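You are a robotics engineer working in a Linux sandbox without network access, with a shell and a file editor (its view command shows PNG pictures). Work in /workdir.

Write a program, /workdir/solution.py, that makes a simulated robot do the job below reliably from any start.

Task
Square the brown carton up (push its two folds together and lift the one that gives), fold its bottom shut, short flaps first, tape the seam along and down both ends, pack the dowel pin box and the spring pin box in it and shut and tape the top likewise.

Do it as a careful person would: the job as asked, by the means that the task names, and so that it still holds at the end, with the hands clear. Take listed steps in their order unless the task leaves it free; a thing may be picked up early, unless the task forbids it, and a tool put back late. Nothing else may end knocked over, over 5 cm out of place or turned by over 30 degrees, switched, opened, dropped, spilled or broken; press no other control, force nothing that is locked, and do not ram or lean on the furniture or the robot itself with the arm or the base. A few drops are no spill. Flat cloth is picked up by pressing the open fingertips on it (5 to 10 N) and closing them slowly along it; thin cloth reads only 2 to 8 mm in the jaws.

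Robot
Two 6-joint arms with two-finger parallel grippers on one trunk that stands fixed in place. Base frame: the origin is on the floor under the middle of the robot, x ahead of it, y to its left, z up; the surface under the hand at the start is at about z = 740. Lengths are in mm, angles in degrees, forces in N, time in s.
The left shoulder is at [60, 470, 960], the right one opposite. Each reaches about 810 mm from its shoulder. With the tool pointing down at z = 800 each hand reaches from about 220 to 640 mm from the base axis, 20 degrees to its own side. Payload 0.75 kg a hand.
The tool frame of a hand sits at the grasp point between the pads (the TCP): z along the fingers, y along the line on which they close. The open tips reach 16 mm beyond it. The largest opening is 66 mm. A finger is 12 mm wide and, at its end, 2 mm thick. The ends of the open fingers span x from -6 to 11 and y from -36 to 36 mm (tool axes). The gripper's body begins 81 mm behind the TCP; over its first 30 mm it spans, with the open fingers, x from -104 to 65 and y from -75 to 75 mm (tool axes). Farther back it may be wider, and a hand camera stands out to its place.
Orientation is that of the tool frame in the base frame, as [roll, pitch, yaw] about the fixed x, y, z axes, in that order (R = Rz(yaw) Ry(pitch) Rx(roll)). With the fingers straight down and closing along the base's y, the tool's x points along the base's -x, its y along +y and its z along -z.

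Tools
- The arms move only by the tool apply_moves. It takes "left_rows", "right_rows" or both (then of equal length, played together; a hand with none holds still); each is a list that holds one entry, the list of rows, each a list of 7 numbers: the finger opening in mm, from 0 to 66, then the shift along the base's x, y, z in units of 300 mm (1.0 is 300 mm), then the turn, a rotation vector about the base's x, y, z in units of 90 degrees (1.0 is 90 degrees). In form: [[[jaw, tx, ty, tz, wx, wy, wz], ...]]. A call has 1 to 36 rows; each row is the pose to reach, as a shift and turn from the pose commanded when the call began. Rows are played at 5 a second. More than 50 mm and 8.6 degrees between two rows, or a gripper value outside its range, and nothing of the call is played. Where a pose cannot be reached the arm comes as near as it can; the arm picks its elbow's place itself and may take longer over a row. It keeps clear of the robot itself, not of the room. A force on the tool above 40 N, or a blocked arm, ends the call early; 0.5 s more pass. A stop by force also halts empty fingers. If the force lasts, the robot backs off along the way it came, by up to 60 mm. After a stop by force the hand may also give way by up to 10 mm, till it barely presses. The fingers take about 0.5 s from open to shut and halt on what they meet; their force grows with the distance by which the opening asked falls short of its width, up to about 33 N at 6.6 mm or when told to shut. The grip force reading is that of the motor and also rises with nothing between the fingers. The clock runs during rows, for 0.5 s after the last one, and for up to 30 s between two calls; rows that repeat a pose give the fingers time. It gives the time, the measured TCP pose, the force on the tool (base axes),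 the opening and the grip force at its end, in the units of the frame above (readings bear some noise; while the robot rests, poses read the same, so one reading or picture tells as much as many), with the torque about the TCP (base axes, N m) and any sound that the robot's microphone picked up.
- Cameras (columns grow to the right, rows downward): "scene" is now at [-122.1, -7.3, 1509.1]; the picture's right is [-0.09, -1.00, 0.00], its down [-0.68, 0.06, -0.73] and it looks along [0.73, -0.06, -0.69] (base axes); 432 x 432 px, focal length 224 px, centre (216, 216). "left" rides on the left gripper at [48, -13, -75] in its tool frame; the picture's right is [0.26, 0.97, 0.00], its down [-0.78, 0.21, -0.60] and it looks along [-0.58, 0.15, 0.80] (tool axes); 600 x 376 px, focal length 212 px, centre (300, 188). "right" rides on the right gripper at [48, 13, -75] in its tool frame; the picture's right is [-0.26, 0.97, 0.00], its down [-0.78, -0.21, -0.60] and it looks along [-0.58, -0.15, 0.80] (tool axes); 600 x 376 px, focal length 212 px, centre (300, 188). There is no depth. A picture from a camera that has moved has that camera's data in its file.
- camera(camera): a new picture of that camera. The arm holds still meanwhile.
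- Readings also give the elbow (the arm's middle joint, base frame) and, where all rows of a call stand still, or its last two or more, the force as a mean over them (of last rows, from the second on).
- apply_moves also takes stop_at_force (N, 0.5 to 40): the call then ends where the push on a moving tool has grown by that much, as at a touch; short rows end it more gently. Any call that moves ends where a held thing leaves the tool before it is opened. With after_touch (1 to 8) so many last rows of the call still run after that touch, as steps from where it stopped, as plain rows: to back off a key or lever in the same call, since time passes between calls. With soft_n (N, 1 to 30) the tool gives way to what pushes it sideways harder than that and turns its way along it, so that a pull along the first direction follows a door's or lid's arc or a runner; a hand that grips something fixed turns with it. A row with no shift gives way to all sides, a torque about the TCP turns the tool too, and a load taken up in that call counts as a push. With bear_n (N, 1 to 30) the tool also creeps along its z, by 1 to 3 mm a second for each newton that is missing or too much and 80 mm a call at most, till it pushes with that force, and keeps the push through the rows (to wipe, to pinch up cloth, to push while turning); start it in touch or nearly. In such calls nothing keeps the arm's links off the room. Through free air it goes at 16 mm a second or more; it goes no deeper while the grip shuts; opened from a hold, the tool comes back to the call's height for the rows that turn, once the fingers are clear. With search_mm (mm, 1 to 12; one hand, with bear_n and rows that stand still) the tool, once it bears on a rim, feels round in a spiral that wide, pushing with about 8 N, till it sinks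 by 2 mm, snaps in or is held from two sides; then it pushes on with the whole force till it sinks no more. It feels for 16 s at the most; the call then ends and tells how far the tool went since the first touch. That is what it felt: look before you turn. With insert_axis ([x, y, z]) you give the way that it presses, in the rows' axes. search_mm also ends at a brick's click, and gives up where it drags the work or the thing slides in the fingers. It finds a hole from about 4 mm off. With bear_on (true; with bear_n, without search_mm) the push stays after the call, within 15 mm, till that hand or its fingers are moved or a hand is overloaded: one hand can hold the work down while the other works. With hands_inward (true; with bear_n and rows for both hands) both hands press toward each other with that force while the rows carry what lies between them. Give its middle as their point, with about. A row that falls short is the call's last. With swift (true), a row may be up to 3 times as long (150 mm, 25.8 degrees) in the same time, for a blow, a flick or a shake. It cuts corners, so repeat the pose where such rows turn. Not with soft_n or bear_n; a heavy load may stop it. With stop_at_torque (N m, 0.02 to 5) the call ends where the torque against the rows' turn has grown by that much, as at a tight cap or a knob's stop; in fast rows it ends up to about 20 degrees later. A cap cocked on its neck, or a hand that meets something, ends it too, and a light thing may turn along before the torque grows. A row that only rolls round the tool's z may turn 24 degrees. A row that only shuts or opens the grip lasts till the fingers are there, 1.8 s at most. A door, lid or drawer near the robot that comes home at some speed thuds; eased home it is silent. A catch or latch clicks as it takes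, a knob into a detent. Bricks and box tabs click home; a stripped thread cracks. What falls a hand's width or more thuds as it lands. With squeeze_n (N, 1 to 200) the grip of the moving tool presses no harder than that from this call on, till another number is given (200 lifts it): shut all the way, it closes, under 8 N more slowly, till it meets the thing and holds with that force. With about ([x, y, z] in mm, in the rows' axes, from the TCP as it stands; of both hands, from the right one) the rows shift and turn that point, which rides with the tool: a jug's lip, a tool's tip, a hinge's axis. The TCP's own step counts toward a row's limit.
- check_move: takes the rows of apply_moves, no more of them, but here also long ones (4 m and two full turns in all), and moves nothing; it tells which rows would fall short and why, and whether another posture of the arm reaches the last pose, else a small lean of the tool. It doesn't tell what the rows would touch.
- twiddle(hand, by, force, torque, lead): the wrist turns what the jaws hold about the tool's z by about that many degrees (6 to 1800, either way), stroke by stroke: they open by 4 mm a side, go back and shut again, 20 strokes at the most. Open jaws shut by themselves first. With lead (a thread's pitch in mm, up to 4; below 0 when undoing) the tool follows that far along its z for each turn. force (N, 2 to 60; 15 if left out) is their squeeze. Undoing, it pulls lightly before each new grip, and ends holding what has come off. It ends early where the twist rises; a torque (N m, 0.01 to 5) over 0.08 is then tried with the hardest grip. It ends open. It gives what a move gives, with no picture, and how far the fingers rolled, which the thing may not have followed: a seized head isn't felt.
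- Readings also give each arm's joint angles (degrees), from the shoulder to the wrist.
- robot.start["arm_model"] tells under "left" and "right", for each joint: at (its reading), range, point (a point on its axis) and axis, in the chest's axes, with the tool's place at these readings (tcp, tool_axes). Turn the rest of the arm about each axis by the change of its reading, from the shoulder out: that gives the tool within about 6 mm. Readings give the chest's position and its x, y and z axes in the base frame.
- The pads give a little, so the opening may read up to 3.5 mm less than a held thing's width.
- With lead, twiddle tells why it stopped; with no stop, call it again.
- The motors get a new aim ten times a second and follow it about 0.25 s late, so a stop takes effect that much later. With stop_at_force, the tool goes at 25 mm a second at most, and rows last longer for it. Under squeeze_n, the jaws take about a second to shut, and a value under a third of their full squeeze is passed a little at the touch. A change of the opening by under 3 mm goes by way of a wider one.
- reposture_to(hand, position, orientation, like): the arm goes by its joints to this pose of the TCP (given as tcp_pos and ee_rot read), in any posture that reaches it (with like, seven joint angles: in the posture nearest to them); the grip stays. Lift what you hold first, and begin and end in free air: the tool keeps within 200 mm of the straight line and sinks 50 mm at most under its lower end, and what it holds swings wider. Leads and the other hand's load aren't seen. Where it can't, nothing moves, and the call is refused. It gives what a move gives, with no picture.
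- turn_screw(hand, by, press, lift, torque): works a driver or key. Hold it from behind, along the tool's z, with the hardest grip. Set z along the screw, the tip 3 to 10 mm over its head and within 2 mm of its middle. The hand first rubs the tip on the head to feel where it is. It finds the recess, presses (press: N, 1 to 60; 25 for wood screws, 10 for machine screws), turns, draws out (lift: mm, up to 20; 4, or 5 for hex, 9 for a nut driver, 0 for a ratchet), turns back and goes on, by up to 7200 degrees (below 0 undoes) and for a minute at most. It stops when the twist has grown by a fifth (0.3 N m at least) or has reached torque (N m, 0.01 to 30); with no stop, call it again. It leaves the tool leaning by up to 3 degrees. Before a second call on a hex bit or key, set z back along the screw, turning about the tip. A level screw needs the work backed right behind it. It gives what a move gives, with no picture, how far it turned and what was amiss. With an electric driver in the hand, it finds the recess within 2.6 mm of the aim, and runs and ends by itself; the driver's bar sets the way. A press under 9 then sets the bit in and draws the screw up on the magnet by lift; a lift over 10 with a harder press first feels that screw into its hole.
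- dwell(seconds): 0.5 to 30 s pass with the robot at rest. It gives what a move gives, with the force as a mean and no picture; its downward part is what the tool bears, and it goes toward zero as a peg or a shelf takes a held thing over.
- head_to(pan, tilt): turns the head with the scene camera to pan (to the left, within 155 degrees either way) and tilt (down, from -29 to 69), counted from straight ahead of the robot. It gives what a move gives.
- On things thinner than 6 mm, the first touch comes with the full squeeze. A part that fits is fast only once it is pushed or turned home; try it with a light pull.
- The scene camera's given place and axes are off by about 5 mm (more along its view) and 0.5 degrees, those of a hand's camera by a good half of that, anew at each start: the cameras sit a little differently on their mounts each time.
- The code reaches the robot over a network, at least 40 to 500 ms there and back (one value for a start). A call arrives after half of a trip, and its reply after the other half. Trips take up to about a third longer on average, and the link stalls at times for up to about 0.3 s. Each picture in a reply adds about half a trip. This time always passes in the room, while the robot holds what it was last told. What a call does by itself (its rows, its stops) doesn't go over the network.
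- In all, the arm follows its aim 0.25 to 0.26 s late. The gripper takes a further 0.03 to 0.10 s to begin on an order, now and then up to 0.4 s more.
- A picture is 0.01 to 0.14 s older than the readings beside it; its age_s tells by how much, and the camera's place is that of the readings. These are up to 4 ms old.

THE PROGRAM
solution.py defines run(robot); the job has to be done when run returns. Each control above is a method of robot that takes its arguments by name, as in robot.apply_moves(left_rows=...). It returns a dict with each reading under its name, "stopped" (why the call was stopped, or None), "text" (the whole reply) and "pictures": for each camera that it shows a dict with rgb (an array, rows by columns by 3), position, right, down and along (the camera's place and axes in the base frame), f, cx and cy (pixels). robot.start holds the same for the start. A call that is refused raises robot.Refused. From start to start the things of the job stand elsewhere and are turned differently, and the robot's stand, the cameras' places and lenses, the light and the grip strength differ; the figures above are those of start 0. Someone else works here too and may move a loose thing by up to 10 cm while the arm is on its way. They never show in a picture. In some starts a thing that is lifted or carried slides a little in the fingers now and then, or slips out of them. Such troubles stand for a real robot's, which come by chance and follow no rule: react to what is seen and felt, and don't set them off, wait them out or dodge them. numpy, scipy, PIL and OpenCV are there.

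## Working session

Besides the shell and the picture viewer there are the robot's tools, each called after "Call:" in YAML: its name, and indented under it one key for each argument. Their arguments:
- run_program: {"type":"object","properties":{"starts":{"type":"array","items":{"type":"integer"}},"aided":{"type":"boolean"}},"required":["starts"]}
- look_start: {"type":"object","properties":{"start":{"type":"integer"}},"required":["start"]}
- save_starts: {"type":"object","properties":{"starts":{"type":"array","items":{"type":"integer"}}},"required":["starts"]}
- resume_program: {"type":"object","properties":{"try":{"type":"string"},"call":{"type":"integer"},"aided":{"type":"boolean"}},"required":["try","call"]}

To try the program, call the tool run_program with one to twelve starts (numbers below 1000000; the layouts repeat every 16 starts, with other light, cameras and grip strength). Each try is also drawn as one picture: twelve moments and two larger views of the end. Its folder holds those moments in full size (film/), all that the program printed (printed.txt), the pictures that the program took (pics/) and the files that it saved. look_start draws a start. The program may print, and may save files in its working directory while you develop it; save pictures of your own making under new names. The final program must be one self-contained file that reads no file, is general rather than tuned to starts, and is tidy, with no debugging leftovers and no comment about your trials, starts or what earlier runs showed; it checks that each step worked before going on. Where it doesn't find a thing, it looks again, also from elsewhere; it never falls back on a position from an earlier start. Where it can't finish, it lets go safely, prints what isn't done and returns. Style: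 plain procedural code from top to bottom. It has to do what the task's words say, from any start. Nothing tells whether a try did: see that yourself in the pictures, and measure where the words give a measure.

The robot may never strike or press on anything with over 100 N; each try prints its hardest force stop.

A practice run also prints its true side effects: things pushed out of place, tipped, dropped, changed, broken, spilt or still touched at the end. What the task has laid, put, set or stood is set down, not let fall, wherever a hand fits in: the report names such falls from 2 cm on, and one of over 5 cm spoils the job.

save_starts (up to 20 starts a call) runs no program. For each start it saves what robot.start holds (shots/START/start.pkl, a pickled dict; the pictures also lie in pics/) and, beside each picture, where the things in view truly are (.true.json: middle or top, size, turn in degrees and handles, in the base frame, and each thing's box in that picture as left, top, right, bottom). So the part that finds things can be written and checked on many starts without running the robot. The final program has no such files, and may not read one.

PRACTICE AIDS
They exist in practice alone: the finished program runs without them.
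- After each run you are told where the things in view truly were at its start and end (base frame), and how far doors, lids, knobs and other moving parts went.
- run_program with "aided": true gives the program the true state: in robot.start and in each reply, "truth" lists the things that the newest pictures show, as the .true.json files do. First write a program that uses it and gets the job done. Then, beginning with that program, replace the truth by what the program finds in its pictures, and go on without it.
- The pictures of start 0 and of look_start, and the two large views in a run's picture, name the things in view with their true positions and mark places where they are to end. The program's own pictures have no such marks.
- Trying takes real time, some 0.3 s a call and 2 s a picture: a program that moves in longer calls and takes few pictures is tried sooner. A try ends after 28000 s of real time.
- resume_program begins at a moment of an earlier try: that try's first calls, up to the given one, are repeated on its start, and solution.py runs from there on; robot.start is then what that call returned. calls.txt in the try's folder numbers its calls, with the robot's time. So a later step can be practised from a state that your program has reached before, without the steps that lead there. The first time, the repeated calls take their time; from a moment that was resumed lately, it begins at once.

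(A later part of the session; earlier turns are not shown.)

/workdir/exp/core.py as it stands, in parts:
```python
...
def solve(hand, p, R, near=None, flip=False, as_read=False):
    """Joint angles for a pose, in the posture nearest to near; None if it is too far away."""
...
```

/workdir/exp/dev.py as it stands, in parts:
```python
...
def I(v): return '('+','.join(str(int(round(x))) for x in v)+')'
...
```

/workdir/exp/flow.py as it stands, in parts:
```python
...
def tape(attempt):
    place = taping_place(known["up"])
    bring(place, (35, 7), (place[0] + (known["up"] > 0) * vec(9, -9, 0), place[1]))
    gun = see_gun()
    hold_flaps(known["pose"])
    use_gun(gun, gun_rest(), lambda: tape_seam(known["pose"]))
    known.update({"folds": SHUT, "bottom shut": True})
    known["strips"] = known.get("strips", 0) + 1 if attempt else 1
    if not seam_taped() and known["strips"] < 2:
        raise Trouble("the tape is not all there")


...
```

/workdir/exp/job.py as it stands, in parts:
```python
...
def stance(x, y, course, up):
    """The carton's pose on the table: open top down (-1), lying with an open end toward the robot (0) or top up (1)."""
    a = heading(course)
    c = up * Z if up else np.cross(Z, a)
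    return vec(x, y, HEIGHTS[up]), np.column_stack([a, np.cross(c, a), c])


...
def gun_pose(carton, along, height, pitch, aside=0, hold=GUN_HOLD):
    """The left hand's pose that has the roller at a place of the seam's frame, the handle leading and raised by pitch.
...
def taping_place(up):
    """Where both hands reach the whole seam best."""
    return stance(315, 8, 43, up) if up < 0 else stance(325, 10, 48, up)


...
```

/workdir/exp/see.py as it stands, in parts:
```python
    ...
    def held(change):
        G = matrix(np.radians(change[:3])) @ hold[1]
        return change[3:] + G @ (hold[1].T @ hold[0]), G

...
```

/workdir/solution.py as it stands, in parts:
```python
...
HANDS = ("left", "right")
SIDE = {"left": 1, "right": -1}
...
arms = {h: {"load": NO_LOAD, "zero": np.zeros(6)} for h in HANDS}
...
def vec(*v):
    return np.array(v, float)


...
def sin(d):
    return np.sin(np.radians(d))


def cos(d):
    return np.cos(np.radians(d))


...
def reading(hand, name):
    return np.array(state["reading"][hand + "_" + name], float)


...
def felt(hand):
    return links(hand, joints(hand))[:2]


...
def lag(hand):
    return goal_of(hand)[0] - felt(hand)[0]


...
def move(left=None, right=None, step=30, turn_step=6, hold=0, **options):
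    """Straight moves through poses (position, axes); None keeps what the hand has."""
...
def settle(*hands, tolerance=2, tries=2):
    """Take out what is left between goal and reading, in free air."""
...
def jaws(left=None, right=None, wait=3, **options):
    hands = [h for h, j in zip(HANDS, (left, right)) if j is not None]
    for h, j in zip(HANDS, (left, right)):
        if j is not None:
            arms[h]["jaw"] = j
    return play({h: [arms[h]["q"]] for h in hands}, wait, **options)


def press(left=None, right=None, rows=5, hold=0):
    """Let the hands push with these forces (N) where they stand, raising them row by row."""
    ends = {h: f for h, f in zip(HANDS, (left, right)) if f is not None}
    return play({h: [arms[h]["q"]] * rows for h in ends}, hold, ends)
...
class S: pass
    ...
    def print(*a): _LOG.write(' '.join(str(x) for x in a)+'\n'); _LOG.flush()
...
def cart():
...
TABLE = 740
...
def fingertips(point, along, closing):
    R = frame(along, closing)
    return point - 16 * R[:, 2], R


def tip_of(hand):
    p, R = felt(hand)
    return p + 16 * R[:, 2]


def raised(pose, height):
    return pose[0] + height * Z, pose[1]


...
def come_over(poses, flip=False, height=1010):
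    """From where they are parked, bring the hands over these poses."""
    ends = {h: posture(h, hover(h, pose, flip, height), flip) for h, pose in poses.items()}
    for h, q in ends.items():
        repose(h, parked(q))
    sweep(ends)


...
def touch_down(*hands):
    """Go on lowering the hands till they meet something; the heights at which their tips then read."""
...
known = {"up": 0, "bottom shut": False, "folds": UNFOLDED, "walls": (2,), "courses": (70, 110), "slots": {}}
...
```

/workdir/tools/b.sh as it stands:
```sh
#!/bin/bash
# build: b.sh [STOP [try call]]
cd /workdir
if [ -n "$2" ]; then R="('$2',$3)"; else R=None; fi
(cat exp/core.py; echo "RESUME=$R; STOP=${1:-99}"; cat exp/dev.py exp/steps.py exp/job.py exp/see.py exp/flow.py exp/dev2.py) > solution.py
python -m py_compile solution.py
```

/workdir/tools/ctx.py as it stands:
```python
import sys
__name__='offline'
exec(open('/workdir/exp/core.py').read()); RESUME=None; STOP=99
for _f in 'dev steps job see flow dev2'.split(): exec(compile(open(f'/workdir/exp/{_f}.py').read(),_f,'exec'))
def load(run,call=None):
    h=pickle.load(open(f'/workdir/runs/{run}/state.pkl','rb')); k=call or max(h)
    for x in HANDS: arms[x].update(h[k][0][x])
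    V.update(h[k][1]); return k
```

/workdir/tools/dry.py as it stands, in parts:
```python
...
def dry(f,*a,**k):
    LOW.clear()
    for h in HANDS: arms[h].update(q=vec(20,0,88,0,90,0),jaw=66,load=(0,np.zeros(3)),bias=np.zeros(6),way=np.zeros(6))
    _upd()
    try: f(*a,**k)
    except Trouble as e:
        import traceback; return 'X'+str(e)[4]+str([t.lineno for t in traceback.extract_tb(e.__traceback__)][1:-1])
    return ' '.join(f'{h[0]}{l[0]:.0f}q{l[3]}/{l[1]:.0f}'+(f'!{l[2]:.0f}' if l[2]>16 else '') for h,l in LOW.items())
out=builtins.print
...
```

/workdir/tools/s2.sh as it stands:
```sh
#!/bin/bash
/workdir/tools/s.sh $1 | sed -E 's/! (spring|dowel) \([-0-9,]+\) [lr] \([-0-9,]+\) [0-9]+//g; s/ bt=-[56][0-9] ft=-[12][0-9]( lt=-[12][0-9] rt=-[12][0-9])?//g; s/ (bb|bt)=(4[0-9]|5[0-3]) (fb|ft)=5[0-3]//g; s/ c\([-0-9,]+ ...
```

```bash
cd /workdir && cat > /tmp/a.py <<'E'
exec(open('/workdir/tools/dry.py').read())
W=[(0,110,60,200),(90,45,10,25),(20,85,45,60),(-115,60,78,25),(-148,35,78,0),(-148,0,84,0),(-140,-56,94,-4),(-86,-46,94,-4),(-86,20,94,-4),(-76,-8,78,0),(5,-8,54,0),(62,-8,8,0),(124,-12,3,0),(102,-42,3,0),(114,-44,78,0),(160,20,65,0)]
for c in(stance(325,10,48,1),stance(305,30,55,1),stance(335,0,45,1)):
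    q=None; s=''
    for w in W:
        q=solve('left',*gun_pose(c,*w),q); s+=f'{I(q[1:])} '
    out(s)
E
python /tmp/a.py
```

```text
(-37,124,24,47,9) (28,112,96,76,-57) (-7,113,63,47,-29) (10,82,-21,47,48) (18,75,-23,46,50) (23,73,-30,48,55) (33,69,-40,53,59) (25,80,-40,47,57) (23,70,-34,56,48) (12,92,-20,33,45) (7,109,64,31,-35) (38,110,103,75,-64) (47,99,98,82,-58) (51,100,100,82,-63) (6,108,22,23,-12) (7,98,46,44,-32) 
(-44,127,-5,45,46) (19,130,100,76,-66) (-18,124,61,39,-22) (9,83,-29,51,60) (17,76,-30,51,62) (23,73,-36,54,65) (34,67,-42,59,66) (25,80,-43,53,66) (23,70,-38,62,57) (10,96,-31,37,62) (-1,120,65,22,-32) (32,127,109,77,-75) (41,117,101,83,-70) (45,118,104,84,-76) (-2,118,5,19,11) (-5,112,45,38,-28) 
(-33,121,32,49,-3) (32,104,94,76,-52) (-2,107,63,50,-30) (11,81,-17,46,41) (19,74,-19,45,44) (23,73,-28,47,50) (33,69,-39,50,55) (25,79,-38,45,53) (23,70,-32,54,44) (14,90,-14,33,37) (11,103,62,35,-36) (42,101,100,75,-59) (51,89,96,82,-52) (54,91,99,81,-58) (10,102,27,26,-19) (12,91,46,48,-33) 
```

```bash
cd /workdir && sed -i 's/stance(325, 10, 48, up)/stance(325, 10, 47, up)/' exp/job.py && sed -i 's/bring(place, (35, 7),/bring(place, (32, 6),/' exp/flow.py && tools/b.sh && cat > tools/s3.sh <<'E'
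#!/bin/bash
# s3.sh RUNPREFIX: troubles and doubtful readings
cd /workdir
for d in runs/$1*; do echo "## $(basename $d) $(grep '^==' $d/log.txt | tail -1 | cut -d' ' -f2) $(grep -E 'Not done|is packed' $d/log.txt | cut -c1-40)"
awk '/^==/{s=$2} /Trouble|While|EXC|STOP|NARROW|   at |news|   cal |thud|crack/{print "  " s ":" substr($0,1,150)} /   tape /{print "  " s ": gaps",$(NF-4),$(NF-2),$NF} /   in /{print "  " s ":" $0}' $d/log.txt | sed -E 's/ +/ /g' | tr '\n' ';' | cut -c1-${2:-900}; echo; done
E
chmod +x tools/s3.sh
```

```text
(no output)
```

Call:
run_program:
  starts: [216,218,230,225]
  aided: true

```text
start 216: the program ran to its end; ended at 1264 s after 737 calls; force stops 0; side effects: spring pin box was dropped, not set down; spring pin box was let fall 21 cm into its place; picture: runs/091_start216/film.png
truly, at the start (base frame, mm): brown carton middle [372.0, -6.0, 742.0], turned -80.0 degrees; dowel pin box middle [594.0, 82.0, 757.0], turned -163.0 degrees; brown carton inside top [328.0, -14.0, 813.0], turned -80.0 degrees; spring pin box middle [585.0, -166.0, 757.0], turned -99.0 degrees; brown carton back bottom flap middle [312.0, -159.0, 751.0], turned to 0.0 degrees (shut 90.0, open 0.0); brown carton back wall middle [397.0, -144.0, 751.0], turned to 178.0 degrees (shut 90.0, open 0.0); brown carton front bottom flap middle [287.0, -22.0, 742.0], turned to 0.0 degrees (shut 90.0, open 0.0); brown carton left wall middle [367.0, 24.0, 748.0], turned to 2.0 degrees (shut 90.0, open 0.0); brown carton left bottom flap middle [286.0, 9.0, 748.0], turned to 0.0 degrees (shut 90.0, open 0.0); brown carton back top flap middle [482.0, -128.0, 751.0], turned to 0.0 degrees (shut 90.0, open 0.0); brown carton left top flap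 middle [448.0, 38.0, 748.0], turned to 0.0 degrees (shut 90.0, open 0.0); red tape gun middle [440.0, 243.0, 769.0], turned 1.0 degrees; brown carton front top flap middle [457.0, 9.0, 742.0], turned to 0.0 degrees (shut 90.0, open 0.0)
truly, at the end (base frame, mm): brown carton middle [406.0, -20.0, 792.0], turned -85.0 degrees; dowel pin box middle [594.0, 82.0, 757.0], turned -163.0 degrees; brown carton inside top [334.0, -26.0, 748.0], turned -85.0 degrees; spring pin box middle [341.0, -85.0, 764.0], turned -2.0 degrees; brown carton right top flap middle [344.0, -141.0, 873.0], turned to -17.3 degrees (shut 90.0, open 0.0); brown carton left top flap middle [324.0, 84.0, 873.0], turned to -18.1 degrees (shut 90.0, open 0.0); red tape gun middle [445.0, 253.0, 769.0], turned 0.0 degrees; brown carton right wall middle [343.0, -130.0, 792.0], turned to 87.4 degrees (shut 90.0, open 0.0); bronze bush middle [502.0, -536.0, 757.0], turned 90.0 degrees; brown carton left wall middle [326.0, 73.0, 792.0], turned to 87.4 degrees (shut 90.0, open 0.0); brown carton front top flap middle [415.0, -19.0, 877.0], turned to -16.1 degrees (shut 90.0, open 0.0); feed roller middle [502.0, -592.0, 759.0], turned 90.0 degrees; brown carton back top flap middle [231.0, -40.0, 858.0], turned to -65.1 degrees (shut 90.0, open 0.0); brown carton right bottom flap middle [338.0, -95.0, 746.0], turned to 89.9 degrees (shut 90.0, open 0.0); feed roller middle [562.0, -592.0, 759.0], turned 90.0 degrees; brown carton left bottom flap middle [330.0, 37.0, 749.0], turned to 94.8 degrees (shut 90.0, open 0.0)
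truly, parts that move: brown carton back bottom flap turns from 90 (shut) to 0 (open) degrees: 0 at the start, -7.1 to 90.5 on the way, 90 at the end; brown carton back wall turns from 90 (shut) to 0 (open) degrees: 178 at the start, 45 to 178 on the way, 92.6 at the end; brown carton front bottom flap turns from 90 (shut) to 0 (open) degrees: 0 at the start, 0 to 90.6 on the way, 90.2 at the end; brown carton left wall turns from 90 (shut) to 0 (open) degrees: 2 at the start, 2 to 135 on the way, 87.4 at the end; brown carton left bottom flap turns from 90 (shut) to 0 (open) degrees: 0 at the start, 0 to 169.4 on the way, 94.8 at the end; brown carton back top flap turns from 90 (shut) to 0 (open) degrees: 0 at the start, -116.7 to 4.9 on the way, -65.1 at the end; brown carton left top flap turns from 90 (shut) to 0 (open) degrees: 0 at the start, -38.4 to 0 on the way, -18.1 at the end; brown carton front top flap turns from 90 (shut) to 0 (open) degrees: 0 at the start, -33.6 to 3.6 on the way, -16.1 at the end

start 218: the program ran to its end; ended at 1839 s after 1138 calls; force stops 5, the hardest at 40 N; side effects: none; picture: runs/091_start218/film.png
truly, at the start (base frame, mm): brown carton middle [385.0, 67.0, 742.0], turned -79.0 degrees; dowel pin box middle [638.0, 197.0, 757.0], turned 149.0 degrees; brown carton inside top [341.0, 59.0, 813.0], turned -79.0 degrees; spring pin box middle [631.0, 62.0, 757.0], turned -71.0 degrees; brown carton back bottom flap middle [327.0, -87.0, 751.0], turned to 0.0 degrees (shut 90.0, open 0.0); brown carton back wall middle [411.0, -70.0, 751.0], turned to 178.0 degrees (shut 90.0, open 0.0); red tape gun middle [430.0, 336.0, 769.0], turned 0.0 degrees; brown carton front bottom flap middle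 [300.0, 51.0, 742.0], turned to 0.0 degrees (shut 90.0, open 0.0); brown carton back top flap middle [496.0, -54.0, 751.0], turned to 0.0 degrees (shut 90.0, open 0.0); brown carton left bottom flap middle [298.0, 81.0, 748.0], turned to 0.0 degrees (shut 90.0, open 0.0); brown carton left wall middle [379.0, 97.0, 748.0], turned to 2.0 degrees (shut 90.0, open 0.0); brown carton front top flap middle [470.0, 83.0, 742.0], turned to 0.0 degrees (shut 90.0, open 0.0); brown carton left top flap middle [460.0, 112.0, 748.0], turned to 0.0 degrees (shut 90.0, open 0.0)
truly, at the end (base frame, mm): brown carton middle [272.0, -91.0, 792.0], turned 102.0 degrees; brown carton right top flap middle [311.0, 61.0, 833.0], turned to -100.2 degrees (shut 90.0, open 0.0); red tape gun middle [428.0, 335.0, 769.0], turned 0.0 degrees; long pillar middle [682.0, -436.0, 792.0], turned 90.0 degrees; brown carton right wall middle [320.0, 27.0, 792.0], turned to 87.2 degrees (shut 90.0, open 0.0); feed roller middle [502.0, -492.0, 759.0], turned 90.0 degrees; roller shaft middle [682.0, -548.0, 815.0], turned 90.0 degrees; brown carton back top flap middle [445.0, -47.0, 836.0], turned to -101.0 degrees (shut 90.0, open 0.0); short sleeve middle [562.0, -548.0, 763.0], turned 90.0 degrees; kitting board middle [592.0, -492.0, 756.0], turned -90.0 degrees; brown carton front top flap middle [290.0, -87.0, 873.0], turned to 31.4 degrees (shut 90.0, open 0.0); brown carton left top flap middle [354.0, -138.0, 837.0], turned to 93.8 degrees (shut 90.0, open 0.0); toothed pulley middle [622.0, -548.0, 755.0], turned 90.0 degrees; brown carton back wall middle [411.0, -55.0, 792.0], turned to 92.8 degrees (shut 90.0, open 0.0)
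truly, parts that move: brown carton back bottom flap turns from 90 (shut) to 0 (open) degrees: 0 at the start, -5.3 to 90.6 on the way, 90 at the end; brown carton back wall turns from 90 (shut) to 0 (open) degrees: 178 at the start, 45 to 178 on the way, 92.8 at the end; brown carton front bottom flap turns from 90 (shut) to 0 (open) degrees: 0 at the start, 0 to 90.5 on the way, 90 at the end; brown carton back top flap turns from 90 (shut) to 0 (open) degrees: 0 at the start, -170 to 4.6 on the way, -101 at the end; brown carton left bottom flap turns from 90 (shut) to 0 (open) degrees: 0 at the start, 0 to 165.4 on the way, 89.7 at the end; brown carton left wall turns from 90 (shut) to 0 (open) degrees: 2 at the start, 2 to 135 on the way, 87.2 at the end; brown carton front top flap turns from 90 (shut) to 0 (open) degrees: 0 at the start, -35.7 to 90.4 on the way, 31.4 at the end; brown carton left top flap turns from 90 (shut) to 0 (open) degrees: 0 at the start, -40.7 to 158.7 on the way, 93.8 at the end

start 230: the program ran to its end; ended at 1181 s after 658 calls; force stops 0; side effects: none; picture: runs/091_start230/film.png
truly, at the start (base frame, mm): brown carton middle [347.0, -42.0, 742.0], turned -62.0 degrees; dowel pin box middle [590.0, 51.0, 757.0], turned -166.0 degrees; brown carton inside top [308.0, -63.0, 813.0], turned -62.0 degrees; spring pin box middle [637.0, -62.0, 757.0], turned -169.0 degrees; brown carton back bottom flap middle [337.0, -206.0, 751.0], turned to 0.0 degrees (shut 90.0, open 0.0); brown carton back wall middle [413.0, -165.0, 751.0], turned to 178.0 degrees (shut 90.0, open 0.0); brown carton left top flap middle [405.0, 24.0, 748.0], turned to 0.0 degrees (shut 90.0, open 0.0); red tape gun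 middle [415.0, 239.0, 769.0], turned 2.0 degrees; brown carton front bottom flap middle [271.0, -83.0, 742.0], turned to 0.0 degrees (shut 90.0, open 0.0); brown carton left wall middle [333.0, -15.0, 748.0], turned to 2.0 degrees (shut 90.0, open 0.0); brown carton left bottom flap middle [260.0, -54.0, 748.0], turned to 0.0 degrees (shut 90.0, open 0.0); brown carton front top flap middle [423.0, -1.0, 742.0], turned to 0.0 degrees (shut 90.0, open 0.0); brown carton back top flap middle [489.0, -124.0, 751.0], turned to 0.0 degrees (shut 90.0, open 0.0)
truly, at the end (base frame, mm): brown carton middle [383.0, -45.0, 792.0], turned -134.0 degrees; brown carton left top flap middle [376.0, 49.0, 837.0], turned to 93.2 degrees (shut 90.0, open 0.0); brown carton right top flap middle [282.0, -44.0, 837.0], turned to 93.4 degrees (shut 90.0, open 0.0); brown carton front top flap middle [357.0, -20.0, 843.0], turned to 90.4 degrees (shut 90.0, open 0.0); brown carton back top flap middle [301.0, 25.0, 843.0], turned to 90.1 degrees (shut 90.0, open 0.0); brown carton left wall middle [399.0, 76.0, 792.0], turned to 87.2 degrees (shut 90.0, open 0.0); brown carton right wall middle [259.0, -71.0, 792.0], turned to 87.2 degrees (shut 90.0, open 0.0); brown carton back wall middle [275.0, 50.0, 792.0], turned to 92.8 degrees (shut 90.0, open 0.0); red tape gun middle [412.0, 242.0, 769.0], turned -1.0 degrees
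truly, parts that move: brown carton back bottom flap turns from 90 (shut) to 0 (open) degrees: 0 at the start, -6 to 90.7 on the way, 90.1 at the end; brown carton back wall turns from 90 (shut) to 0 (open) degrees: 178 at the start, 45 to 178 on the way, 92.8 at the end; brown carton left top flap turns from 90 (shut) to 0 (open) degrees: 0 at the start, -39.7 to 163 on the way, 93.2 at the end; brown carton front bottom flap turns from 90 (shut) to 0 (open) degrees: 0 at the start, 0 to 90.5 on the way, 90.1 at the end; brown carton left wall turns from 90 (shut) to 0 (open) degrees: 2 at the start, 2 to 135 on the way, 87.2 at the end; brown carton left bottom flap turns from 90 (shut) to 0 (open) degrees: 0 at the start, 0 to 164.6 on the way, 89.7 at the end; brown carton front top flap turns from 90 (shut) to 0 (open) degrees: 0 at the start, -34.6 to 90.4 on the way, 90.4 at the end; brown carton back top flap turns from 90 (shut) to 0 (open) degrees: 0 at the start, -100.5 to 90.4 on the way, 90.1 at the end

start 225: the program ran to its end; ended at 334 s after 228 calls; force stops 5, the hardest at 40 N; side effects: none; picture: runs/091_start225/film.png
truly, at the start (base frame, mm): dowel pin box middle [626.0, -119.0, 757.0], turned 172.0 degrees; brown carton inside top [332.0, -40.0, 813.0], turned -90.0 degrees; spring pin box middle [625.0, -216.0, 757.0], turned -158.0 degrees; red tape gun middle [415.0, 139.0, 769.0], turned 2.0 degrees; brown carton left wall middle [376.0, -10.0, 748.0], turned to 2.0 degrees (shut 90.0, open 0.0); brown carton left bottom flap middle [294.0, -10.0, 748.0], turned to 0.0 degrees (shut 90.0, open 0.0); brown carton left top flap middle [459.0, -10.0, 748.0], turned to 0.0 degrees (shut 90.0, open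 0.0); brown carton front bottom flap middle [290.0, -40.0, 742.0], turned to 0.0 degrees (shut 90.0, open 0.0); brown carton front top flap middle [463.0, -40.0, 742.0], turned to 0.0 degrees (shut 90.0, open 0.0); brown carton back wall middle [376.0, -180.0, 751.0], turned to 178.0 degrees (shut 90.0, open 0.0); brown carton back top flap middle [463.0, -180.0, 751.0], turned to 0.0 degrees (shut 90.0, open 0.0); brown carton back bottom flap middle [290.0, -180.0, 751.0], turned to 0.0 degrees (shut 90.0, open 0.0)
truly, at the end (base frame, mm): brown carton middle [366.0, -108.0, 742.0], turned -93.0 degrees; dowel pin box middle [626.0, -119.0, 757.0], turned 172.0 degrees; brown carton inside top [321.0, -105.0, 813.0], turned -93.0 degrees; spring pin box middle [625.0, -216.0, 757.0], turned -158.0 degrees; brown carton back top flap middle [444.0, -252.0, 750.0], turned to 0.1 degrees (shut 90.0, open 0.0); brown carton back wall middle [358.0, -248.0, 751.0], turned to 178.0 degrees (shut 90.0, open 0.0); red tape gun middle [544.0, 175.0, 769.0], turned -2.0 degrees; brown carton back bottom flap middle [272.0, -243.0, 750.0], turned to 0.1 degrees (shut 90.0, open 0.0); brown carton front top flap middle [452.0, -113.0, 742.0], turned to 0.3 degrees (shut 90.0, open 0.0); brown carton left top flap middle [450.0, -83.0, 748.0], turned to 0.0 degrees (shut 90.0, open 0.0); brown carton left wall middle [367.0, -78.0, 748.0], turned to 2.0 degrees (shut 90.0, open 0.0); brown carton front bottom flap middle [280.0, -103.0, 742.0], turned to 0.2 degrees (shut 90.0, open 0.0); brown carton left bottom flap middle [285.0, -73.0, 748.0], turned to 0.1 degrees (shut 90.0, open 0.0)
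truly, parts that move: brown carton left wall turns from 90 (shut) to 0 (open) degrees: 2 at the start, 2 to 2 on the way, 2 at the end; brown carton left bottom flap turns from 90 (shut) to 0 (open) degrees: 0 at the start, 0 to 0.1 on the way, 0.1 at the end; brown carton left top flap turns from 90 (shut) to 0 (open) degrees: 0 at the start, 0 to 0 on the way, 0 at the end; brown carton front bottom flap turns from 90 (shut) to 0 (open) degrees: 0 at the start, 0 to 0.2 on the way, 0.2 at the end; brown carton front top flap turns from 90 (shut) to 0 (open) degrees: 0 at the start, 0 to 0.3 on the way, 0.3 at the end; brown carton back wall turns from 90 (shut) to 0 (open) degrees: 178 at the start, 178 to 178 on the way, 178 at the end; brown carton back top flap turns from 90 (shut) to 0 (open) degrees: 0 at the start, 0 to 0.1 on the way, 0.1 at the end; brown carton back bottom flap turns from 90 (shut) to 0 (open) degrees: 0 at the start, 0 to 0.1 on the way, 0.1 at the end
```

```bash
cd /workdir && tools/s3.sh 091 1500
```

```text
## 091_start216 11 Not done: packing the first box, packing
 4: [147] STOP stopped in row 2 (left hand): the held thing left the tool; the commanded pose is now the ; 4: [148] STOP stopped in row 2 (right hand): the held thing left the tool; the commanded pose is now the; 6: gaps 0 0.55 0.23; 6:Trouble while taping the bottom: the tape is not all there; 6: at call 299; 6: gaps 0 0.50 0.56; 11: [564] STOP stopped in row 21 (right hand): the held thing left the tool; the commanded pose is now th; 11:Trouble while packing the first box: stopped in row 21 (right hand): the held thing left the tool; the commanded pose is now the measured one; 11: at pack_box:1953 stow_box:1239 swing:309 sweep:305 play:384 call 564; 11:Trouble while packing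 the first box: the fingers did not get the box; 11: at pack_box:1950 call 604; 11:Trouble while packing the first box: the fingers did not get the box; 11: at pack_box:1950 call 645; 11:Trouble while packing the first box: the fingers did not get the box; 11: at pack_box:1950 call 688; 11:Trouble while packing the first box: the fingers did not get the box; 11: at pack_box:1950 call 731;

## 091_start218 15 Not done: taping the top, putting the ta
 2:Trouble while squaring the carton up: the fold did not lift; 2: at square_carton:1850 call 87; 2: [111] STOP stopped in row 5 (left hand): the force on the tool passed its limit at 40 N (the readings; 2:Trouble while squaring the carton up: stopped in row 5 (left hand): the force on the tool passed its limit at 40 N (the readings are from after the st; 2: at square_carton:1850 square_up:711 press:357 play:384 call 111; 2: [134] STOP stopped in row 5 (left hand): the force on the tool passed its limit at 40 N (the readings; 2:Trouble while squaring the carton up: stopped in row 5 (left hand): the force on the tool passed its limit at 40 N (the readings are from after the st; 2: at square_carton:1850 square_up:711 press:357 play:384 call 134; 2: [157] STOP stopped in row 5 (left hand): the force on the tool passed its limit at 40 N (the readings; 2:Trouble while squaring the carton up: stopped in row 5 (left hand): the force on the tool passed its limit at 40 N (the readings are from after the st; 2: at square_carton:1850 square_up:711 press:357 play:384 call 157; 4: [247] STOP stopped in row 1 (right hand): the held thing left the tool; the commanded pose is now the; 6: gaps 0 0.52 0.51; 11: in (27,-10,-11) ['(28,-1)764.0', '(66,-316)757.0']; 12: news 1046.0; 12:Trouble while packing the second box: the carton has been moved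; 12: at pack_box:1952 call 668; 12: in (-25,-3,-11) ['(23,-14)763.0', '(-29,1)764.0']; 13: [765] STOP stopped in row 2 (left hand): the held thing left

## 091_start225 2 Not done: squaring the carton up, standi
 2: news 69.48073266713621; 2: [109] STOP stopped in row 5 (left hand): the force on the tool passed its limit at 40 N (the readings; 2:Trouble while squaring the carton up: stopped in row 5 (left hand): the force on the tool passed its limit at 40 N (the readings are from after the st; 2: at square_carton:1850 square_up:711 press:357 play:384 call 109; 2: [133] STOP stopped in row 5 (left hand): the force on the tool passed its limit at 40 N (the readings; 2:Trouble while squaring the carton up: stopped in row 5 (left hand): the force on the tool passed its limit at 40 N (the readings are from after the st; 2: at square_carton:1850 square_up:711 press:357 play:384 call 133; 2: [157] STOP stopped in row 5 (left hand): the force on the tool passed its limit at 40 N (the readings; 2:Trouble while squaring the carton up: stopped in row 5 (left hand): the force on the tool passed its limit at 40 N (the readings are from after the st; 2: at square_carton:1850 square_up:711 press:357 play:384 call 157; 2: [198] STOP stopped in row 5 (left hand): the force on the tool passed its limit at 40 N (the readings; 2:Trouble while squaring the carton up: stopped in row 5 (left hand): the force on the tool passed its limit at 40 N (the readings are from after the st; 2: at square_carton:1850 square_up:711 press:357 play:384 call 198; 2: [222] STOP stopped in row 5 (left hand): the force on the tool passed its limit at 40 N (the readings; 2:Trouble while squaring the carton up: stopped in row

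## 091_start230 16 The carton is packed, shut and taped.
 4: [147] STOP stopped in row 1 (right hand): the held thing left the tool; the commanded pose is now the; 4: [149] STOP stopped in row 1 (right hand): the held thing left the tool; the commanded pose is now the; 4: [150] STOP stopped in row 1 (right hand): the held thing left the tool; the commanded pose is now the; 6: gaps 0 0.67 0.62; 11: in (-32,-3,-11) ['(85,-248)757.0', '(-34,2)764.0']; 12: in (21,-6,-11) ['(23,2)763.0', '(-35,2)764.0']; 13: [507] STOP stopped in row 1 (right hand): the held thing left the tool; the commanded pose is now the; 13: [509] STOP stopped in row 2 (right hand): the held thing left the tool; the commanded pose is now the; 15: gaps 0 0.69 0.59;
```

```bash
cd /workdir && cat > tools/s3.sh <<'E'
#!/bin/bash
# s3.sh RUNPREFIX: troubles and doubtful readings
cd /workdir
for d in runs/$1*; do echo "## $(basename $d) $(grep '^==' $d/log.txt | tail -1 | cut -d' ' -f2) $(grep -E 'Not done|is packed' $d/log.txt | cut -c1-13) $(awk '/^==/{s=$2} (s==4||s==13)&&/left the tool/{next} /Trouble|While|EXC|STOP|NARROW|   at |news|   cal |thud|crack/{print s ":" $0} /   tape /{print s ":T",$(NF-4),$(NF-2),$NF} /   in /{print s ":" $0}' $d/log.txt | sed -E 's/Trouble while [^:]*:/!/; s/stopped in row [0-9]+ \((.)[a-z]* hand\): the force.*/F\1/; s/stopped in row [0-9]+ \((.)[a-z]* hand\): the held.*/slip\1/; s/:[0-9]{3,4}//g; s/ (move|play|sweep):?//g; s/STOP//; s/\.0//g; s/[\x27]//g; s/ +/ /g' | cut -c1-90 | tr '\n' ';' | cut -c1-${2:-700})"; done
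E
grep -v "~" runs/091_start225/log.txt | cut -c1-150 | grep -v "   at\|Trouble" | head -50
```

```text
== 0 getting ready @1
   fit (380,-115,89,2,0,0,0,0) 0.06 | e(4,-5,-1) z747 th2 
   gun (325,113,769) 1 e(3,-5,1)
   box dow (630,-123,774) e(4,-4,4)
   box spr (631,-219,774) e(6,-3,0)
[22] slid: L (321,-69,767) d(2,4,1) F(8,-12,6) R (321,-302,767) d(1,4,1) F(9,9,4)
   fit (347,-187,90,2,0,0,0,0) 0.00 | e(3,-4,-1) z746 th2 
   zeros [-0.8  0.4  0.4 -0.9 -0.3 -1.6] [-2.4  0.2  0.6  4.4 -0.8 -2.5] [ 2.  -0.5] 23.0
   fit (343,-177,91,2,0,0,0,0) 0.00 
   gun (322,123,769) 1 e(0,5,1)
   box dow (626,-110,774) e(0,9,4)
   box spr (624,-206,774) e(-1,10,-2)
== 1 clearing the work place @68
   gun (321,123,769) 1 e(-1,5,1)
   closer (0,3,-3) 1 (6008,6441) False
[79] gun: L (367,122,766) d(-4,-6,4) F(1,-3,7) o21.8
   lifted 21.8 21.0 (131,37,135)(-3,-4,0)
   gun (448,167,769) -4 e(-2,6,0)
== 2 squaring the carton up @93
   news 69.48073266713621
   [109] STOP stopped in row 5 (left hand): the force on the tool passed its limit at 40 N (the readings
   fit (349,-172,89,4,0,0,0,0) 0.00 | e(-1,7,-1) z746 th2 
   [133] STOP stopped in row 5 (left hand): the force on the tool passed its limit at 40 N (the readings
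   fit (357,-181,87,3,0,0,0,0) 0.00 | e(-1,5,-1) z746 th2 
   [157] STOP stopped in row 5 (left hand): the force on the tool passed its limit at 40 N (the readings
   fit (363,-174,86,3,0,0,0,0) 0.00 | e(-1,5,-1) z746 th2 
[176] slid: L (310,-74,766) d(-9,-1,1) F(-8,21,9) R (318,-300,767) d(-2,6,1) F(8,8,-2)
   fit (346,-186,89,5,0,0,0,0) 0.00 | e(-3,7,-2) z746 th2 
   [198] STOP stopped in row 5 (left hand): the force on the tool passed its limit at 40 N (the readings
   fit (351,-179,87,4,0,0,0,0) 0.00 | e(-2,7,-2) z746 th2 
   [222] STOP stopped in row 5 (left hand): the force on the tool passed its limit at 40 N (the readings
Not done: squaring the carton up, standing it bottom up, folding the bottom's short flaps, folding the bottom's long flaps, taping the bottom, laying 
```

View /workdir/runs/091_start225/film.png

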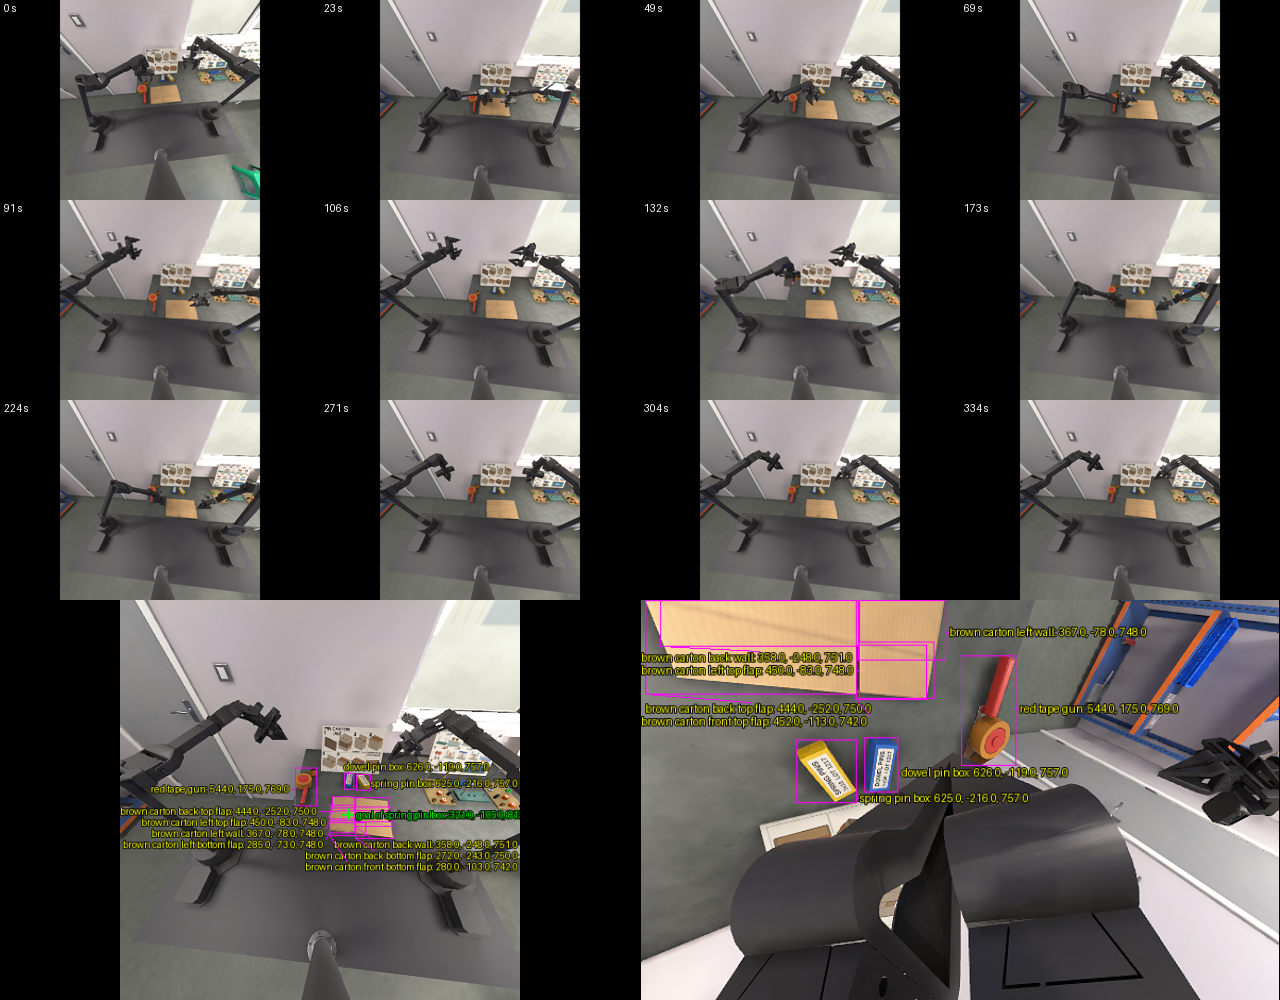

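```bash
cd /workdir && cat tools/sq.py; python tools/sq.py 091_start225 100 110; python tools/sq.py 091_start218 105 112;  python tools/sq.py 091_start218 80 87; grep -h "push\|span" runs/091*/log.txt | cut -c1-140
```

```text
exec(open('/workdir/tools/ctx.py').read())
import glob
d=sorted(glob.glob(f'/workdir/runs/{sys.argv[1]}*'))[-1]; D=pickle.load(open(d+'/reads.pkl','rb')); Hs=pickle.load(open(d+'/state.pkl','rb'))
for k in range(int(sys.argv[2]),int(sys.argv[3])+1):
    r=D.get(k)
    if not r or 'left_tcp_pos' not in r: continue
    state['reading']=r; S.truth=r['truth']
    for h in HANDS: arms[h].update(Hs[k][0][h])
    p,R,th=cart(); 
    if R[1,0]<0: R=R@rz(180)
    b=R[:,1] if R[2,1]>0 else -R[:,1]; a=R[:,0]; dd=-a*cos(th)+b*sin(th)
    A=p+100*a-70*dd; C=p-100*a+70*dd
    print(k,f'th{th:.0f} tilt{-np.degrees(np.arcsin(a[2])):.0f} A',I(A),'Ltip-A',I(tip_of('left')-A),'C',I(C),'Rtip-C',I(tip_of('right')-C),'lag',I(lag('left')),I(lag('right')))
100 th2 tilt0 A (341,-13,744) Ltip-A (0,23,2) C (347,-353,749) Rtip-C (-1,-13,-3) lag (0,0,-1) (0,2,-2)
101 th2 tilt0 A (341,-13,744) Ltip-A (0,22,-1) C (347,-353,749) Rtip-C (-1,-13,-6) lag (0,1,-1) (0,2,-1)
102 th2 tilt0 A (341,-13,744) Ltip-A (0,22,-4) C (347,-353,749) Rtip-C (-2,-13,-11) lag (0,1,-1) (0,2,-1)
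103 th2 tilt0 A (341,-13,744) Ltip-A (0,22,-8) C (347,-353,749) Rtip-C (-1,-13,-15) lag (0,1,-1) (0,2,0)
104 th2 tilt0 A (341,-13,744) Ltip-A (0,22,-9) C (347,-353,749) Rtip-C (-1,-13,-15) lag (0,1,-3) (-1,2,-3)
105 th2 tilt0 A (341,-13,744) Ltip-A (0,22,-9) C (347,-353,749) Rtip-C (-3,-13,-11) lag (0,1,0) (1,2,2)
106 th2 tilt0 A (341,-11,744) Ltip-A (0,20,-9) C (346,-351,749) Rtip-C (-3,-12,-10) lag (0,1,0) (2,-1,1)
107 th2 tilt0 A (341,-11,744) Ltip-A (0,20,-9) C (346,-351,749) Rtip-C (-3,-12,-9) lag (0,1,-1) (2,0,1)
108 th2 tilt-0 A (346,-10,744) Ltip-A (2,10,-9) C (350,-350,748) Rtip-C (-2,-11,-9) lag (-7,-6,0) (-3,12,2)
109 th2 tilt0 A (349,-9,744) Ltip-A (2,10,-9) C (350,-349,749) Rtip-C (-1,-12,-10) lag (-9,-7,-1) (-4,13,2)
110 th2 tilt0 A (349,-9,744) Ltip-A (3,10,-8) C (351,-349,749) Rtip-C (-2,-12,-10) lag (-1,0,-1) (0,0,0)
105 th2 tilt0 A (348,48,744) Ltip-A (-14,19,-9) C (344,-292,749) Rtip-C (-1,-16,-14) lag (1,0,0) (-2,2,-1)
106 th2 tilt0 A (348,48,744) Ltip-A (-13,18,-9) C (344,-292,749) Rtip-C (-1,-16,-14) lag (0,1,-4) (-2,2,-4)
107 th2 tilt0 A (348,48,744) Ltip-A (-13,18,-8) C (344,-292,749) Rtip-C (-4,-17,-8) lag (0,1,-1) (2,2,2)
108 th2 tilt0 A (348,48,744) Ltip-A (-13,18,-8) C (344,-292,749) Rtip-C (-5,-13,-6) lag (0,1,-1) (2,-1,0)
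109 th2 tilt0 A (348,48,744) Ltip-A (-13,18,-8) C (344,-292,749) Rtip-C (-3,-13,-5) lag (0,1,-1) (1,-1,-1)
110 th2 tilt-0 A (347,50,744) Ltip-A (-8,7,-9) C (348,-290,748) Rtip-C (-3,-7,-5) lag (-4,-6,-1) (-3,7,0)
111 th2 tilt-0 A (350,49,745) Ltip-A (-9,8,-10) C (350,-291,748) Rtip-C (-3,-7,-5) lag (-6,-5,0) (-6,7,0)
112 th2 tilt-0 A (350,49,745) Ltip-A (-8,8,-9) C (350,-291,748) Rtip-C (-3,-7,-5) lag (-1,0,0) (0,0,0)
80 th2 tilt0 A (349,46,744) Ltip-A (-8,18,-8) C (349,-294,749) Rtip-C (-6,-14,-8) lag (0,2,-1) (2,0,1)
81 th2 tilt0 A (348,48,744) Ltip-A (-3,8,-9) C (352,-292,749) Rtip-C (-5,-7,-9) lag (-4,-5,0) (-2,7,2)
82 th2 tilt0 A (351,48,744) Ltip-A (-3,7,-8) C (353,-292,749) Rtip-C (-5,-6,-9) lag (-6,-5,0) (-3,6,1)
83 th2 tilt2 A (351,48,744) Ltip-A (-3,7,-9) C (351,-292,762) Rtip-C (-5,-6,-8) lag (-7,-5,0) (-1,7,3)
84 th2 tilt5 A (351,48,744) Ltip-A (-3,7,-8) C (352,-290,779) Rtip-C (-4,-6,-8) lag (-7,-5,0) (-3,9,3)
85 th2 tilt9 A (352,48,744) Ltip-A (-3,7,-8) C (354,-287,801) Rtip-C (-4,-6,-8) lag (-8,-5,0) (-5,14,2)
86 th2 tilt13 A (353,48,743) Ltip-A (-3,7,-8) C (359,-282,822) Rtip-C (-3,-6,-7) lag (-9,-5,0) (-12,21,0)
87 th2 tilt0 A (348,48,744) Ltip-A (-10,16,-8) C (344,-292,749) Rtip-C (-1,-24,67) lag (3,2,0) (1,-1,0)
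[81] push (742,735): L (374,66,763) d(20,6,9) F(-7,29,10) R (349,-298,760) d(1,3,5) F(-5,-24,1)
   span 347 329
[82] push (735,736): L (356,62,756) d(16,2,8) F(-7,34,11) R (344,-305,754) d(-1,-3,-1) F(-1,-28,-1)
   span 353 352
[181] push (735,736): L (370,73,756) d(16,2,8) F(-6,33,12) R (351,-293,758) d(1,-3,1) F(-7,-31,6)
   span 353 336
[81] push (736,736): L (347,52,755) d(5,1,6) F(-8,31,11) R (353,-318,763) d(15,-8,7) F(-2,-26,1)
   span 348 332
```

```bash
cd /workdir && cat > exp/x1.py <<'E'

def scan_square(attempt):
    tube=known['pose']; v=tube[1][:,0]; fold=vec(*tube[0][:2],0)+170*v
    level={h:TABLE for h in HANDS}; beside={h:0 for h in HANDS}
    def poke(hand,across,height,lean=37):
        along=-Z*cos(lean)-SIDE[hand]*v*sin(lean)
        return fingertips(fold+(across+beside[hand])*v+(level[hand]+height)*Z,along,np.cross(np.cross(v,Z),along))
    L=lambda h,gap=0:poke('left',gap+1,h); Rr=lambda h,gap=0:poke('right',-201-gap-np.sqrt(140**2-max(h-5,0)**2),h)
    jaws(0,0,wait=0); wide={'left':L(0,22),'right':Rr(0,22)}; come_over(wide)
    move(**{h:[raised(p,30),raised(p,5)] for h,p in wide.items()},step=20); level.update(touch_down(*HANDS)); print('level',I(level.values()))
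    def th():
        p,R,t=cart(); return f'{t:.0f}/{abs(np.degrees(np.arcsin(R[2,0]))):.0f}'
    for hl,F in((0,21),(4,21),(0,13)):
        line=f'hl{hl} F{F}:'
        for hr in(3,5.5,8,10.5,13):
            try:
                move(L(0,18),Rr(0,18)); move(L(hl,18),Rr(hr,18)); settle(*HANDS)
                for gap in range(12,-10,-3):
                    move(L(hl,gap),Rr(hr,gap),step=4)
                    if (lag('right')-lag('left'))@v>5: break
                else: line+=f' {hr}:over'; move(L(hl,18),Rr(hr+3,18)); continue
                b={'left':(felt('left')[0]-L(hl)[0])@v,'right':(felt('right')[0]-Rr(hr)[0])@v}
                for h in HANDS: beside[h]+=b[h]
                z=tip_of('right')[2]-level['right']
                move(L(hl),Rr(hr),step=4); press(-F*v,F*v); a=th(); f=reading('left','force')@v,reading('right','force')@v; s0=(tip_of('left')-tip_of('right'))@v
                move(L(hl),Rr(22),step=6); a2=th(); move(L(hl),Rr(39),step=6); a3=th()
                line+=f' {hr}({z:.0f}):F{I(f)} s{s0:.0f} {a},{a2},{a3}'
                move(L(hl),Rr(20),step=8,pushes={'left':-6*v,'right':6*v}); move(L(hl,3),Rr(hr,3),step=8,pushes={h:0*Z for h in HANDS})
            except Trouble as e: line+=f' {hr}:stop'; [arms[h].update(push=0*Z) for h in HANDS]
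        print(line)
    raise SystemError
STEPS=(STEPS[0],STEPS[1],('scan',scan_square))
E
tools/b.sh && cat exp/x1.py >> solution.py
```

```text
(no output)
```

Call:
run_program:
  starts: [218,230]
  aided: true

```text
start 218: the program ran to its end; ended at 278 s after 258 calls; force stops 0; side effects: none; picture: runs/092_start218/film.png
truly, at the start (base frame, mm): brown carton middle [385.0, 67.0, 742.0], turned -79.0 degrees; dowel pin box middle [638.0, 197.0, 757.0], turned 149.0 degrees; brown carton inside top [341.0, 59.0, 813.0], turned -79.0 degrees; spring pin box middle [631.0, 62.0, 757.0], turned -71.0 degrees; brown carton back bottom flap middle [327.0, -87.0, 751.0], turned to 0.0 degrees (shut 90.0, open 0.0); brown carton back wall middle [411.0, -70.0, 751.0], turned to 178.0 degrees (shut 90.0, open 0.0); red tape gun middle [430.0, 336.0, 769.0], turned 0.0 degrees; brown carton front bottom flap middle [300.0, 51.0, 742.0], turned to 0.0 degrees (shut 90.0, open 0.0); brown carton back top flap middle [496.0, -54.0, 751.0], turned to 0.0 degrees (shut 90.0, open 0.0); brown carton left bottom flap middle [298.0, 81.0, 748.0], turned to 0.0 degrees (shut 90.0, open 0.0); brown carton left wall middle [379.0, 97.0, 748.0], turned to 2.0 degrees (shut 90.0, open 0.0); brown carton front top flap middle [470.0, 83.0, 742.0], turned to 0.0 degrees (shut 90.0, open 0.0); brown carton left top flap middle [460.0, 112.0, 748.0], turned to 0.0 degrees (shut 90.0, open 0.0)
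truly, at the end (base frame, mm): brown carton middle [347.0, -48.0, 742.0], turned -90.0 degrees; dowel pin box middle [638.0, 197.0, 757.0], turned 149.0 degrees; brown carton inside top [302.0, -48.0, 813.0], turned -90.0 degrees; spring pin box middle [631.0, 62.0, 757.0], turned -71.0 degrees; brown carton right wall middle [346.0, -218.0, 744.0], turned to 2.0 degrees (shut 90.0, open 0.0); brown carton left wall middle [347.0, -18.0, 748.0], turned to 2.0 degrees (shut 90.0, open 0.0); brown carton right bottom flap middle [264.0, -218.0, 744.0], turned to 0.0 degrees (shut 90.0, open 0.0); brown carton left bottom flap middle [264.0, -18.0, 748.0], turned to 0.0 degrees (shut 90.0, open 0.0); brown carton back wall middle [346.0, -188.0, 751.0], turned to 178.0 degrees (shut 90.0, open 0.0); brown carton left top flap middle [429.0, -18.0, 748.0], turned to 0.0 degrees (shut 90.0, open 0.0); brown carton back top flap middle [433.0, -188.0, 751.0], turned to 0.0 degrees (shut 90.0, open 0.0); brown carton back bottom flap middle [260.0, -188.0, 751.0], turned to 0.0 degrees (shut 90.0, open 0.0); brown carton front bottom flap middle [260.0, -48.0, 742.0], turned to 0.1 degrees (shut 90.0, open 0.0); brown carton front top flap middle [433.0, -48.0, 742.0], turned to 0.1 degrees (shut 90.0, open 0.0); red tape gun middle [430.0, 336.0, 769.0], turned 0.0 degrees; kitting board middle [592.0, -492.0, 756.0], turned -90.0 degrees
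truly, parts that move: brown carton back bottom flap turns from 90 (shut) to 0 (open) degrees: 0 at the start, 0 to 0 on the way, 0 at the end; brown carton back wall turns from 90 (shut) to 0 (open) degrees: 178 at the start, 163.5 to 178 on the way, 178 at the end; brown carton front bottom flap turns from 90 (shut) to 0 (open) degrees: 0 at the start, 0 to 0.1 on the way, 0.1 at the end; brown carton back top flap turns from 90 (shut) to 0 (open) degrees: 0 at the start, 0 to 0 on the way, 0 at the end; brown carton left bottom flap turns from 90 (shut) to 0 (open) degrees: 0 at the start, 0 to 0 on the way, 0 at the end; brown carton left wall turns from 90 (shut) to 0 (open) degrees: 2 at the start, 2 to 16.5 on the way, 2 at the end; brown carton front top flap turns from 90 (shut) to 0 (open) degrees: 0 at the start, 0 to 0.1 on the way, 0.1 at the end; brown carton left top flap turns from 90 (shut) to 0 (open) degrees: 0 at the start, 0 to 0 on the way, 0 at the end

start 230: the program ran to its end; ended at 299 s after 272 calls; force stops 2, the hardest at 40 N; side effects: pin carton left is still touched; picture: runs/092_start230/film.png
truly, at the start (base frame, mm): brown carton middle [347.0, -42.0, 742.0], turned -62.0 degrees; dowel pin box middle [590.0, 51.0, 757.0], turned -166.0 degrees; brown carton inside top [308.0, -63.0, 813.0], turned -62.0 degrees; spring pin box middle [637.0, -62.0, 757.0], turned -169.0 degrees; brown carton back bottom flap middle [337.0, -206.0, 751.0], turned to 0.0 degrees (shut 90.0, open 0.0); brown carton back wall middle [413.0, -165.0, 751.0], turned to 178.0 degrees (shut 90.0, open 0.0); brown carton left top flap middle [405.0, 24.0, 748.0], turned to 0.0 degrees (shut 90.0, open 0.0); red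 tape gun middle [415.0, 239.0, 769.0], turned 2.0 degrees; brown carton front bottom flap middle [271.0, -83.0, 742.0], turned to 0.0 degrees (shut 90.0, open 0.0); brown carton left wall middle [333.0, -15.0, 748.0], turned to 2.0 degrees (shut 90.0, open 0.0); brown carton left bottom flap middle [260.0, -54.0, 748.0], turned to 0.0 degrees (shut 90.0, open 0.0); brown carton front top flap middle [423.0, -1.0, 742.0], turned to 0.0 degrees (shut 90.0, open 0.0); brown carton back top flap middle [489.0, -124.0, 751.0], turned to 0.0 degrees (shut 90.0, open 0.0)
truly, at the end (base frame, mm): brown carton middle [354.0, -29.0, 742.0], turned -84.0 degrees; dowel pin box middle [590.0, 51.0, 757.0], turned -166.0 degrees; brown carton inside top [310.0, -34.0, 813.0], turned -84.0 degrees; spring pin box middle [637.0, -62.0, 757.0], turned -169.0 degrees; brown carton left wall middle [351.0, 0.0, 748.0], turned to 2.0 degrees (shut 90.0, open 0.0); brown carton left bottom flap middle [269.0, -9.0, 748.0], turned to 0.0 degrees (shut 90.0, open 0.0); brown carton left top flap middle [433.0, 10.0, 748.0], turned to 0.0 degrees (shut 90.0, open 0.0); brown carton front bottom flap middle [268.0, -39.0, 742.0], turned to 0.1 degrees (shut 90.0, open 0.0); brown carton right bottom flap middle [291.0, -208.0, 744.0], turned to 0.1 degrees (shut 90.0, open 0.0); brown carton right wall middle [373.0, -199.0, 744.0], turned to 2.0 degrees (shut 90.0, open 0.0); brown carton front top flap middle [440.0, -20.0, 742.0], turned to 0.1 degrees (shut 90.0, open 0.0); brown carton back bottom flap middle [284.0, -178.0, 751.0], turned to 0.0 degrees (shut 90.0, open 0.0); brown carton back wall middle [370.0, -168.0, 751.0], turned to 178.0 degrees (shut 90.0, open 0.0);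 brown carton back top flap middle [456.0, -159.0, 751.0], turned to 0.0 degrees (shut 90.0, open 0.0); red tape gun middle [415.0, 239.0, 769.0], turned 2.0 degrees; kitting board middle [592.0, -592.0, 756.0], turned -90.0 degrees
truly, parts that move: brown carton back bottom flap turns from 90 (shut) to 0 (open) degrees: 0 at the start, 0 to 0 on the way, 0 at the end; brown carton back wall turns from 90 (shut) to 0 (open) degrees: 178 at the start, 164.1 to 178 on the way, 178 at the end; brown carton left top flap turns from 90 (shut) to 0 (open) degrees: 0 at the start, 0 to 0 on the way, 0 at the end; brown carton front bottom flap turns from 90 (shut) to 0 (open) degrees: 0 at the start, 0 to 0.1 on the way, 0.1 at the end; brown carton left wall turns from 90 (shut) to 0 (open) degrees: 2 at the start, 2 to 15.9 on the way, 2 at the end; brown carton left bottom flap turns from 90 (shut) to 0 (open) degrees: 0 at the start, 0 to 0 on the way, 0 at the end; brown carton front top flap turns from 90 (shut) to 0 (open) degrees: 0 at the start, 0 to 0.1 on the way, 0.1 at the end; brown carton back top flap turns from 90 (shut) to 0 (open) degrees: 0 at the start, 0 to 0 on the way, 0 at the end
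```

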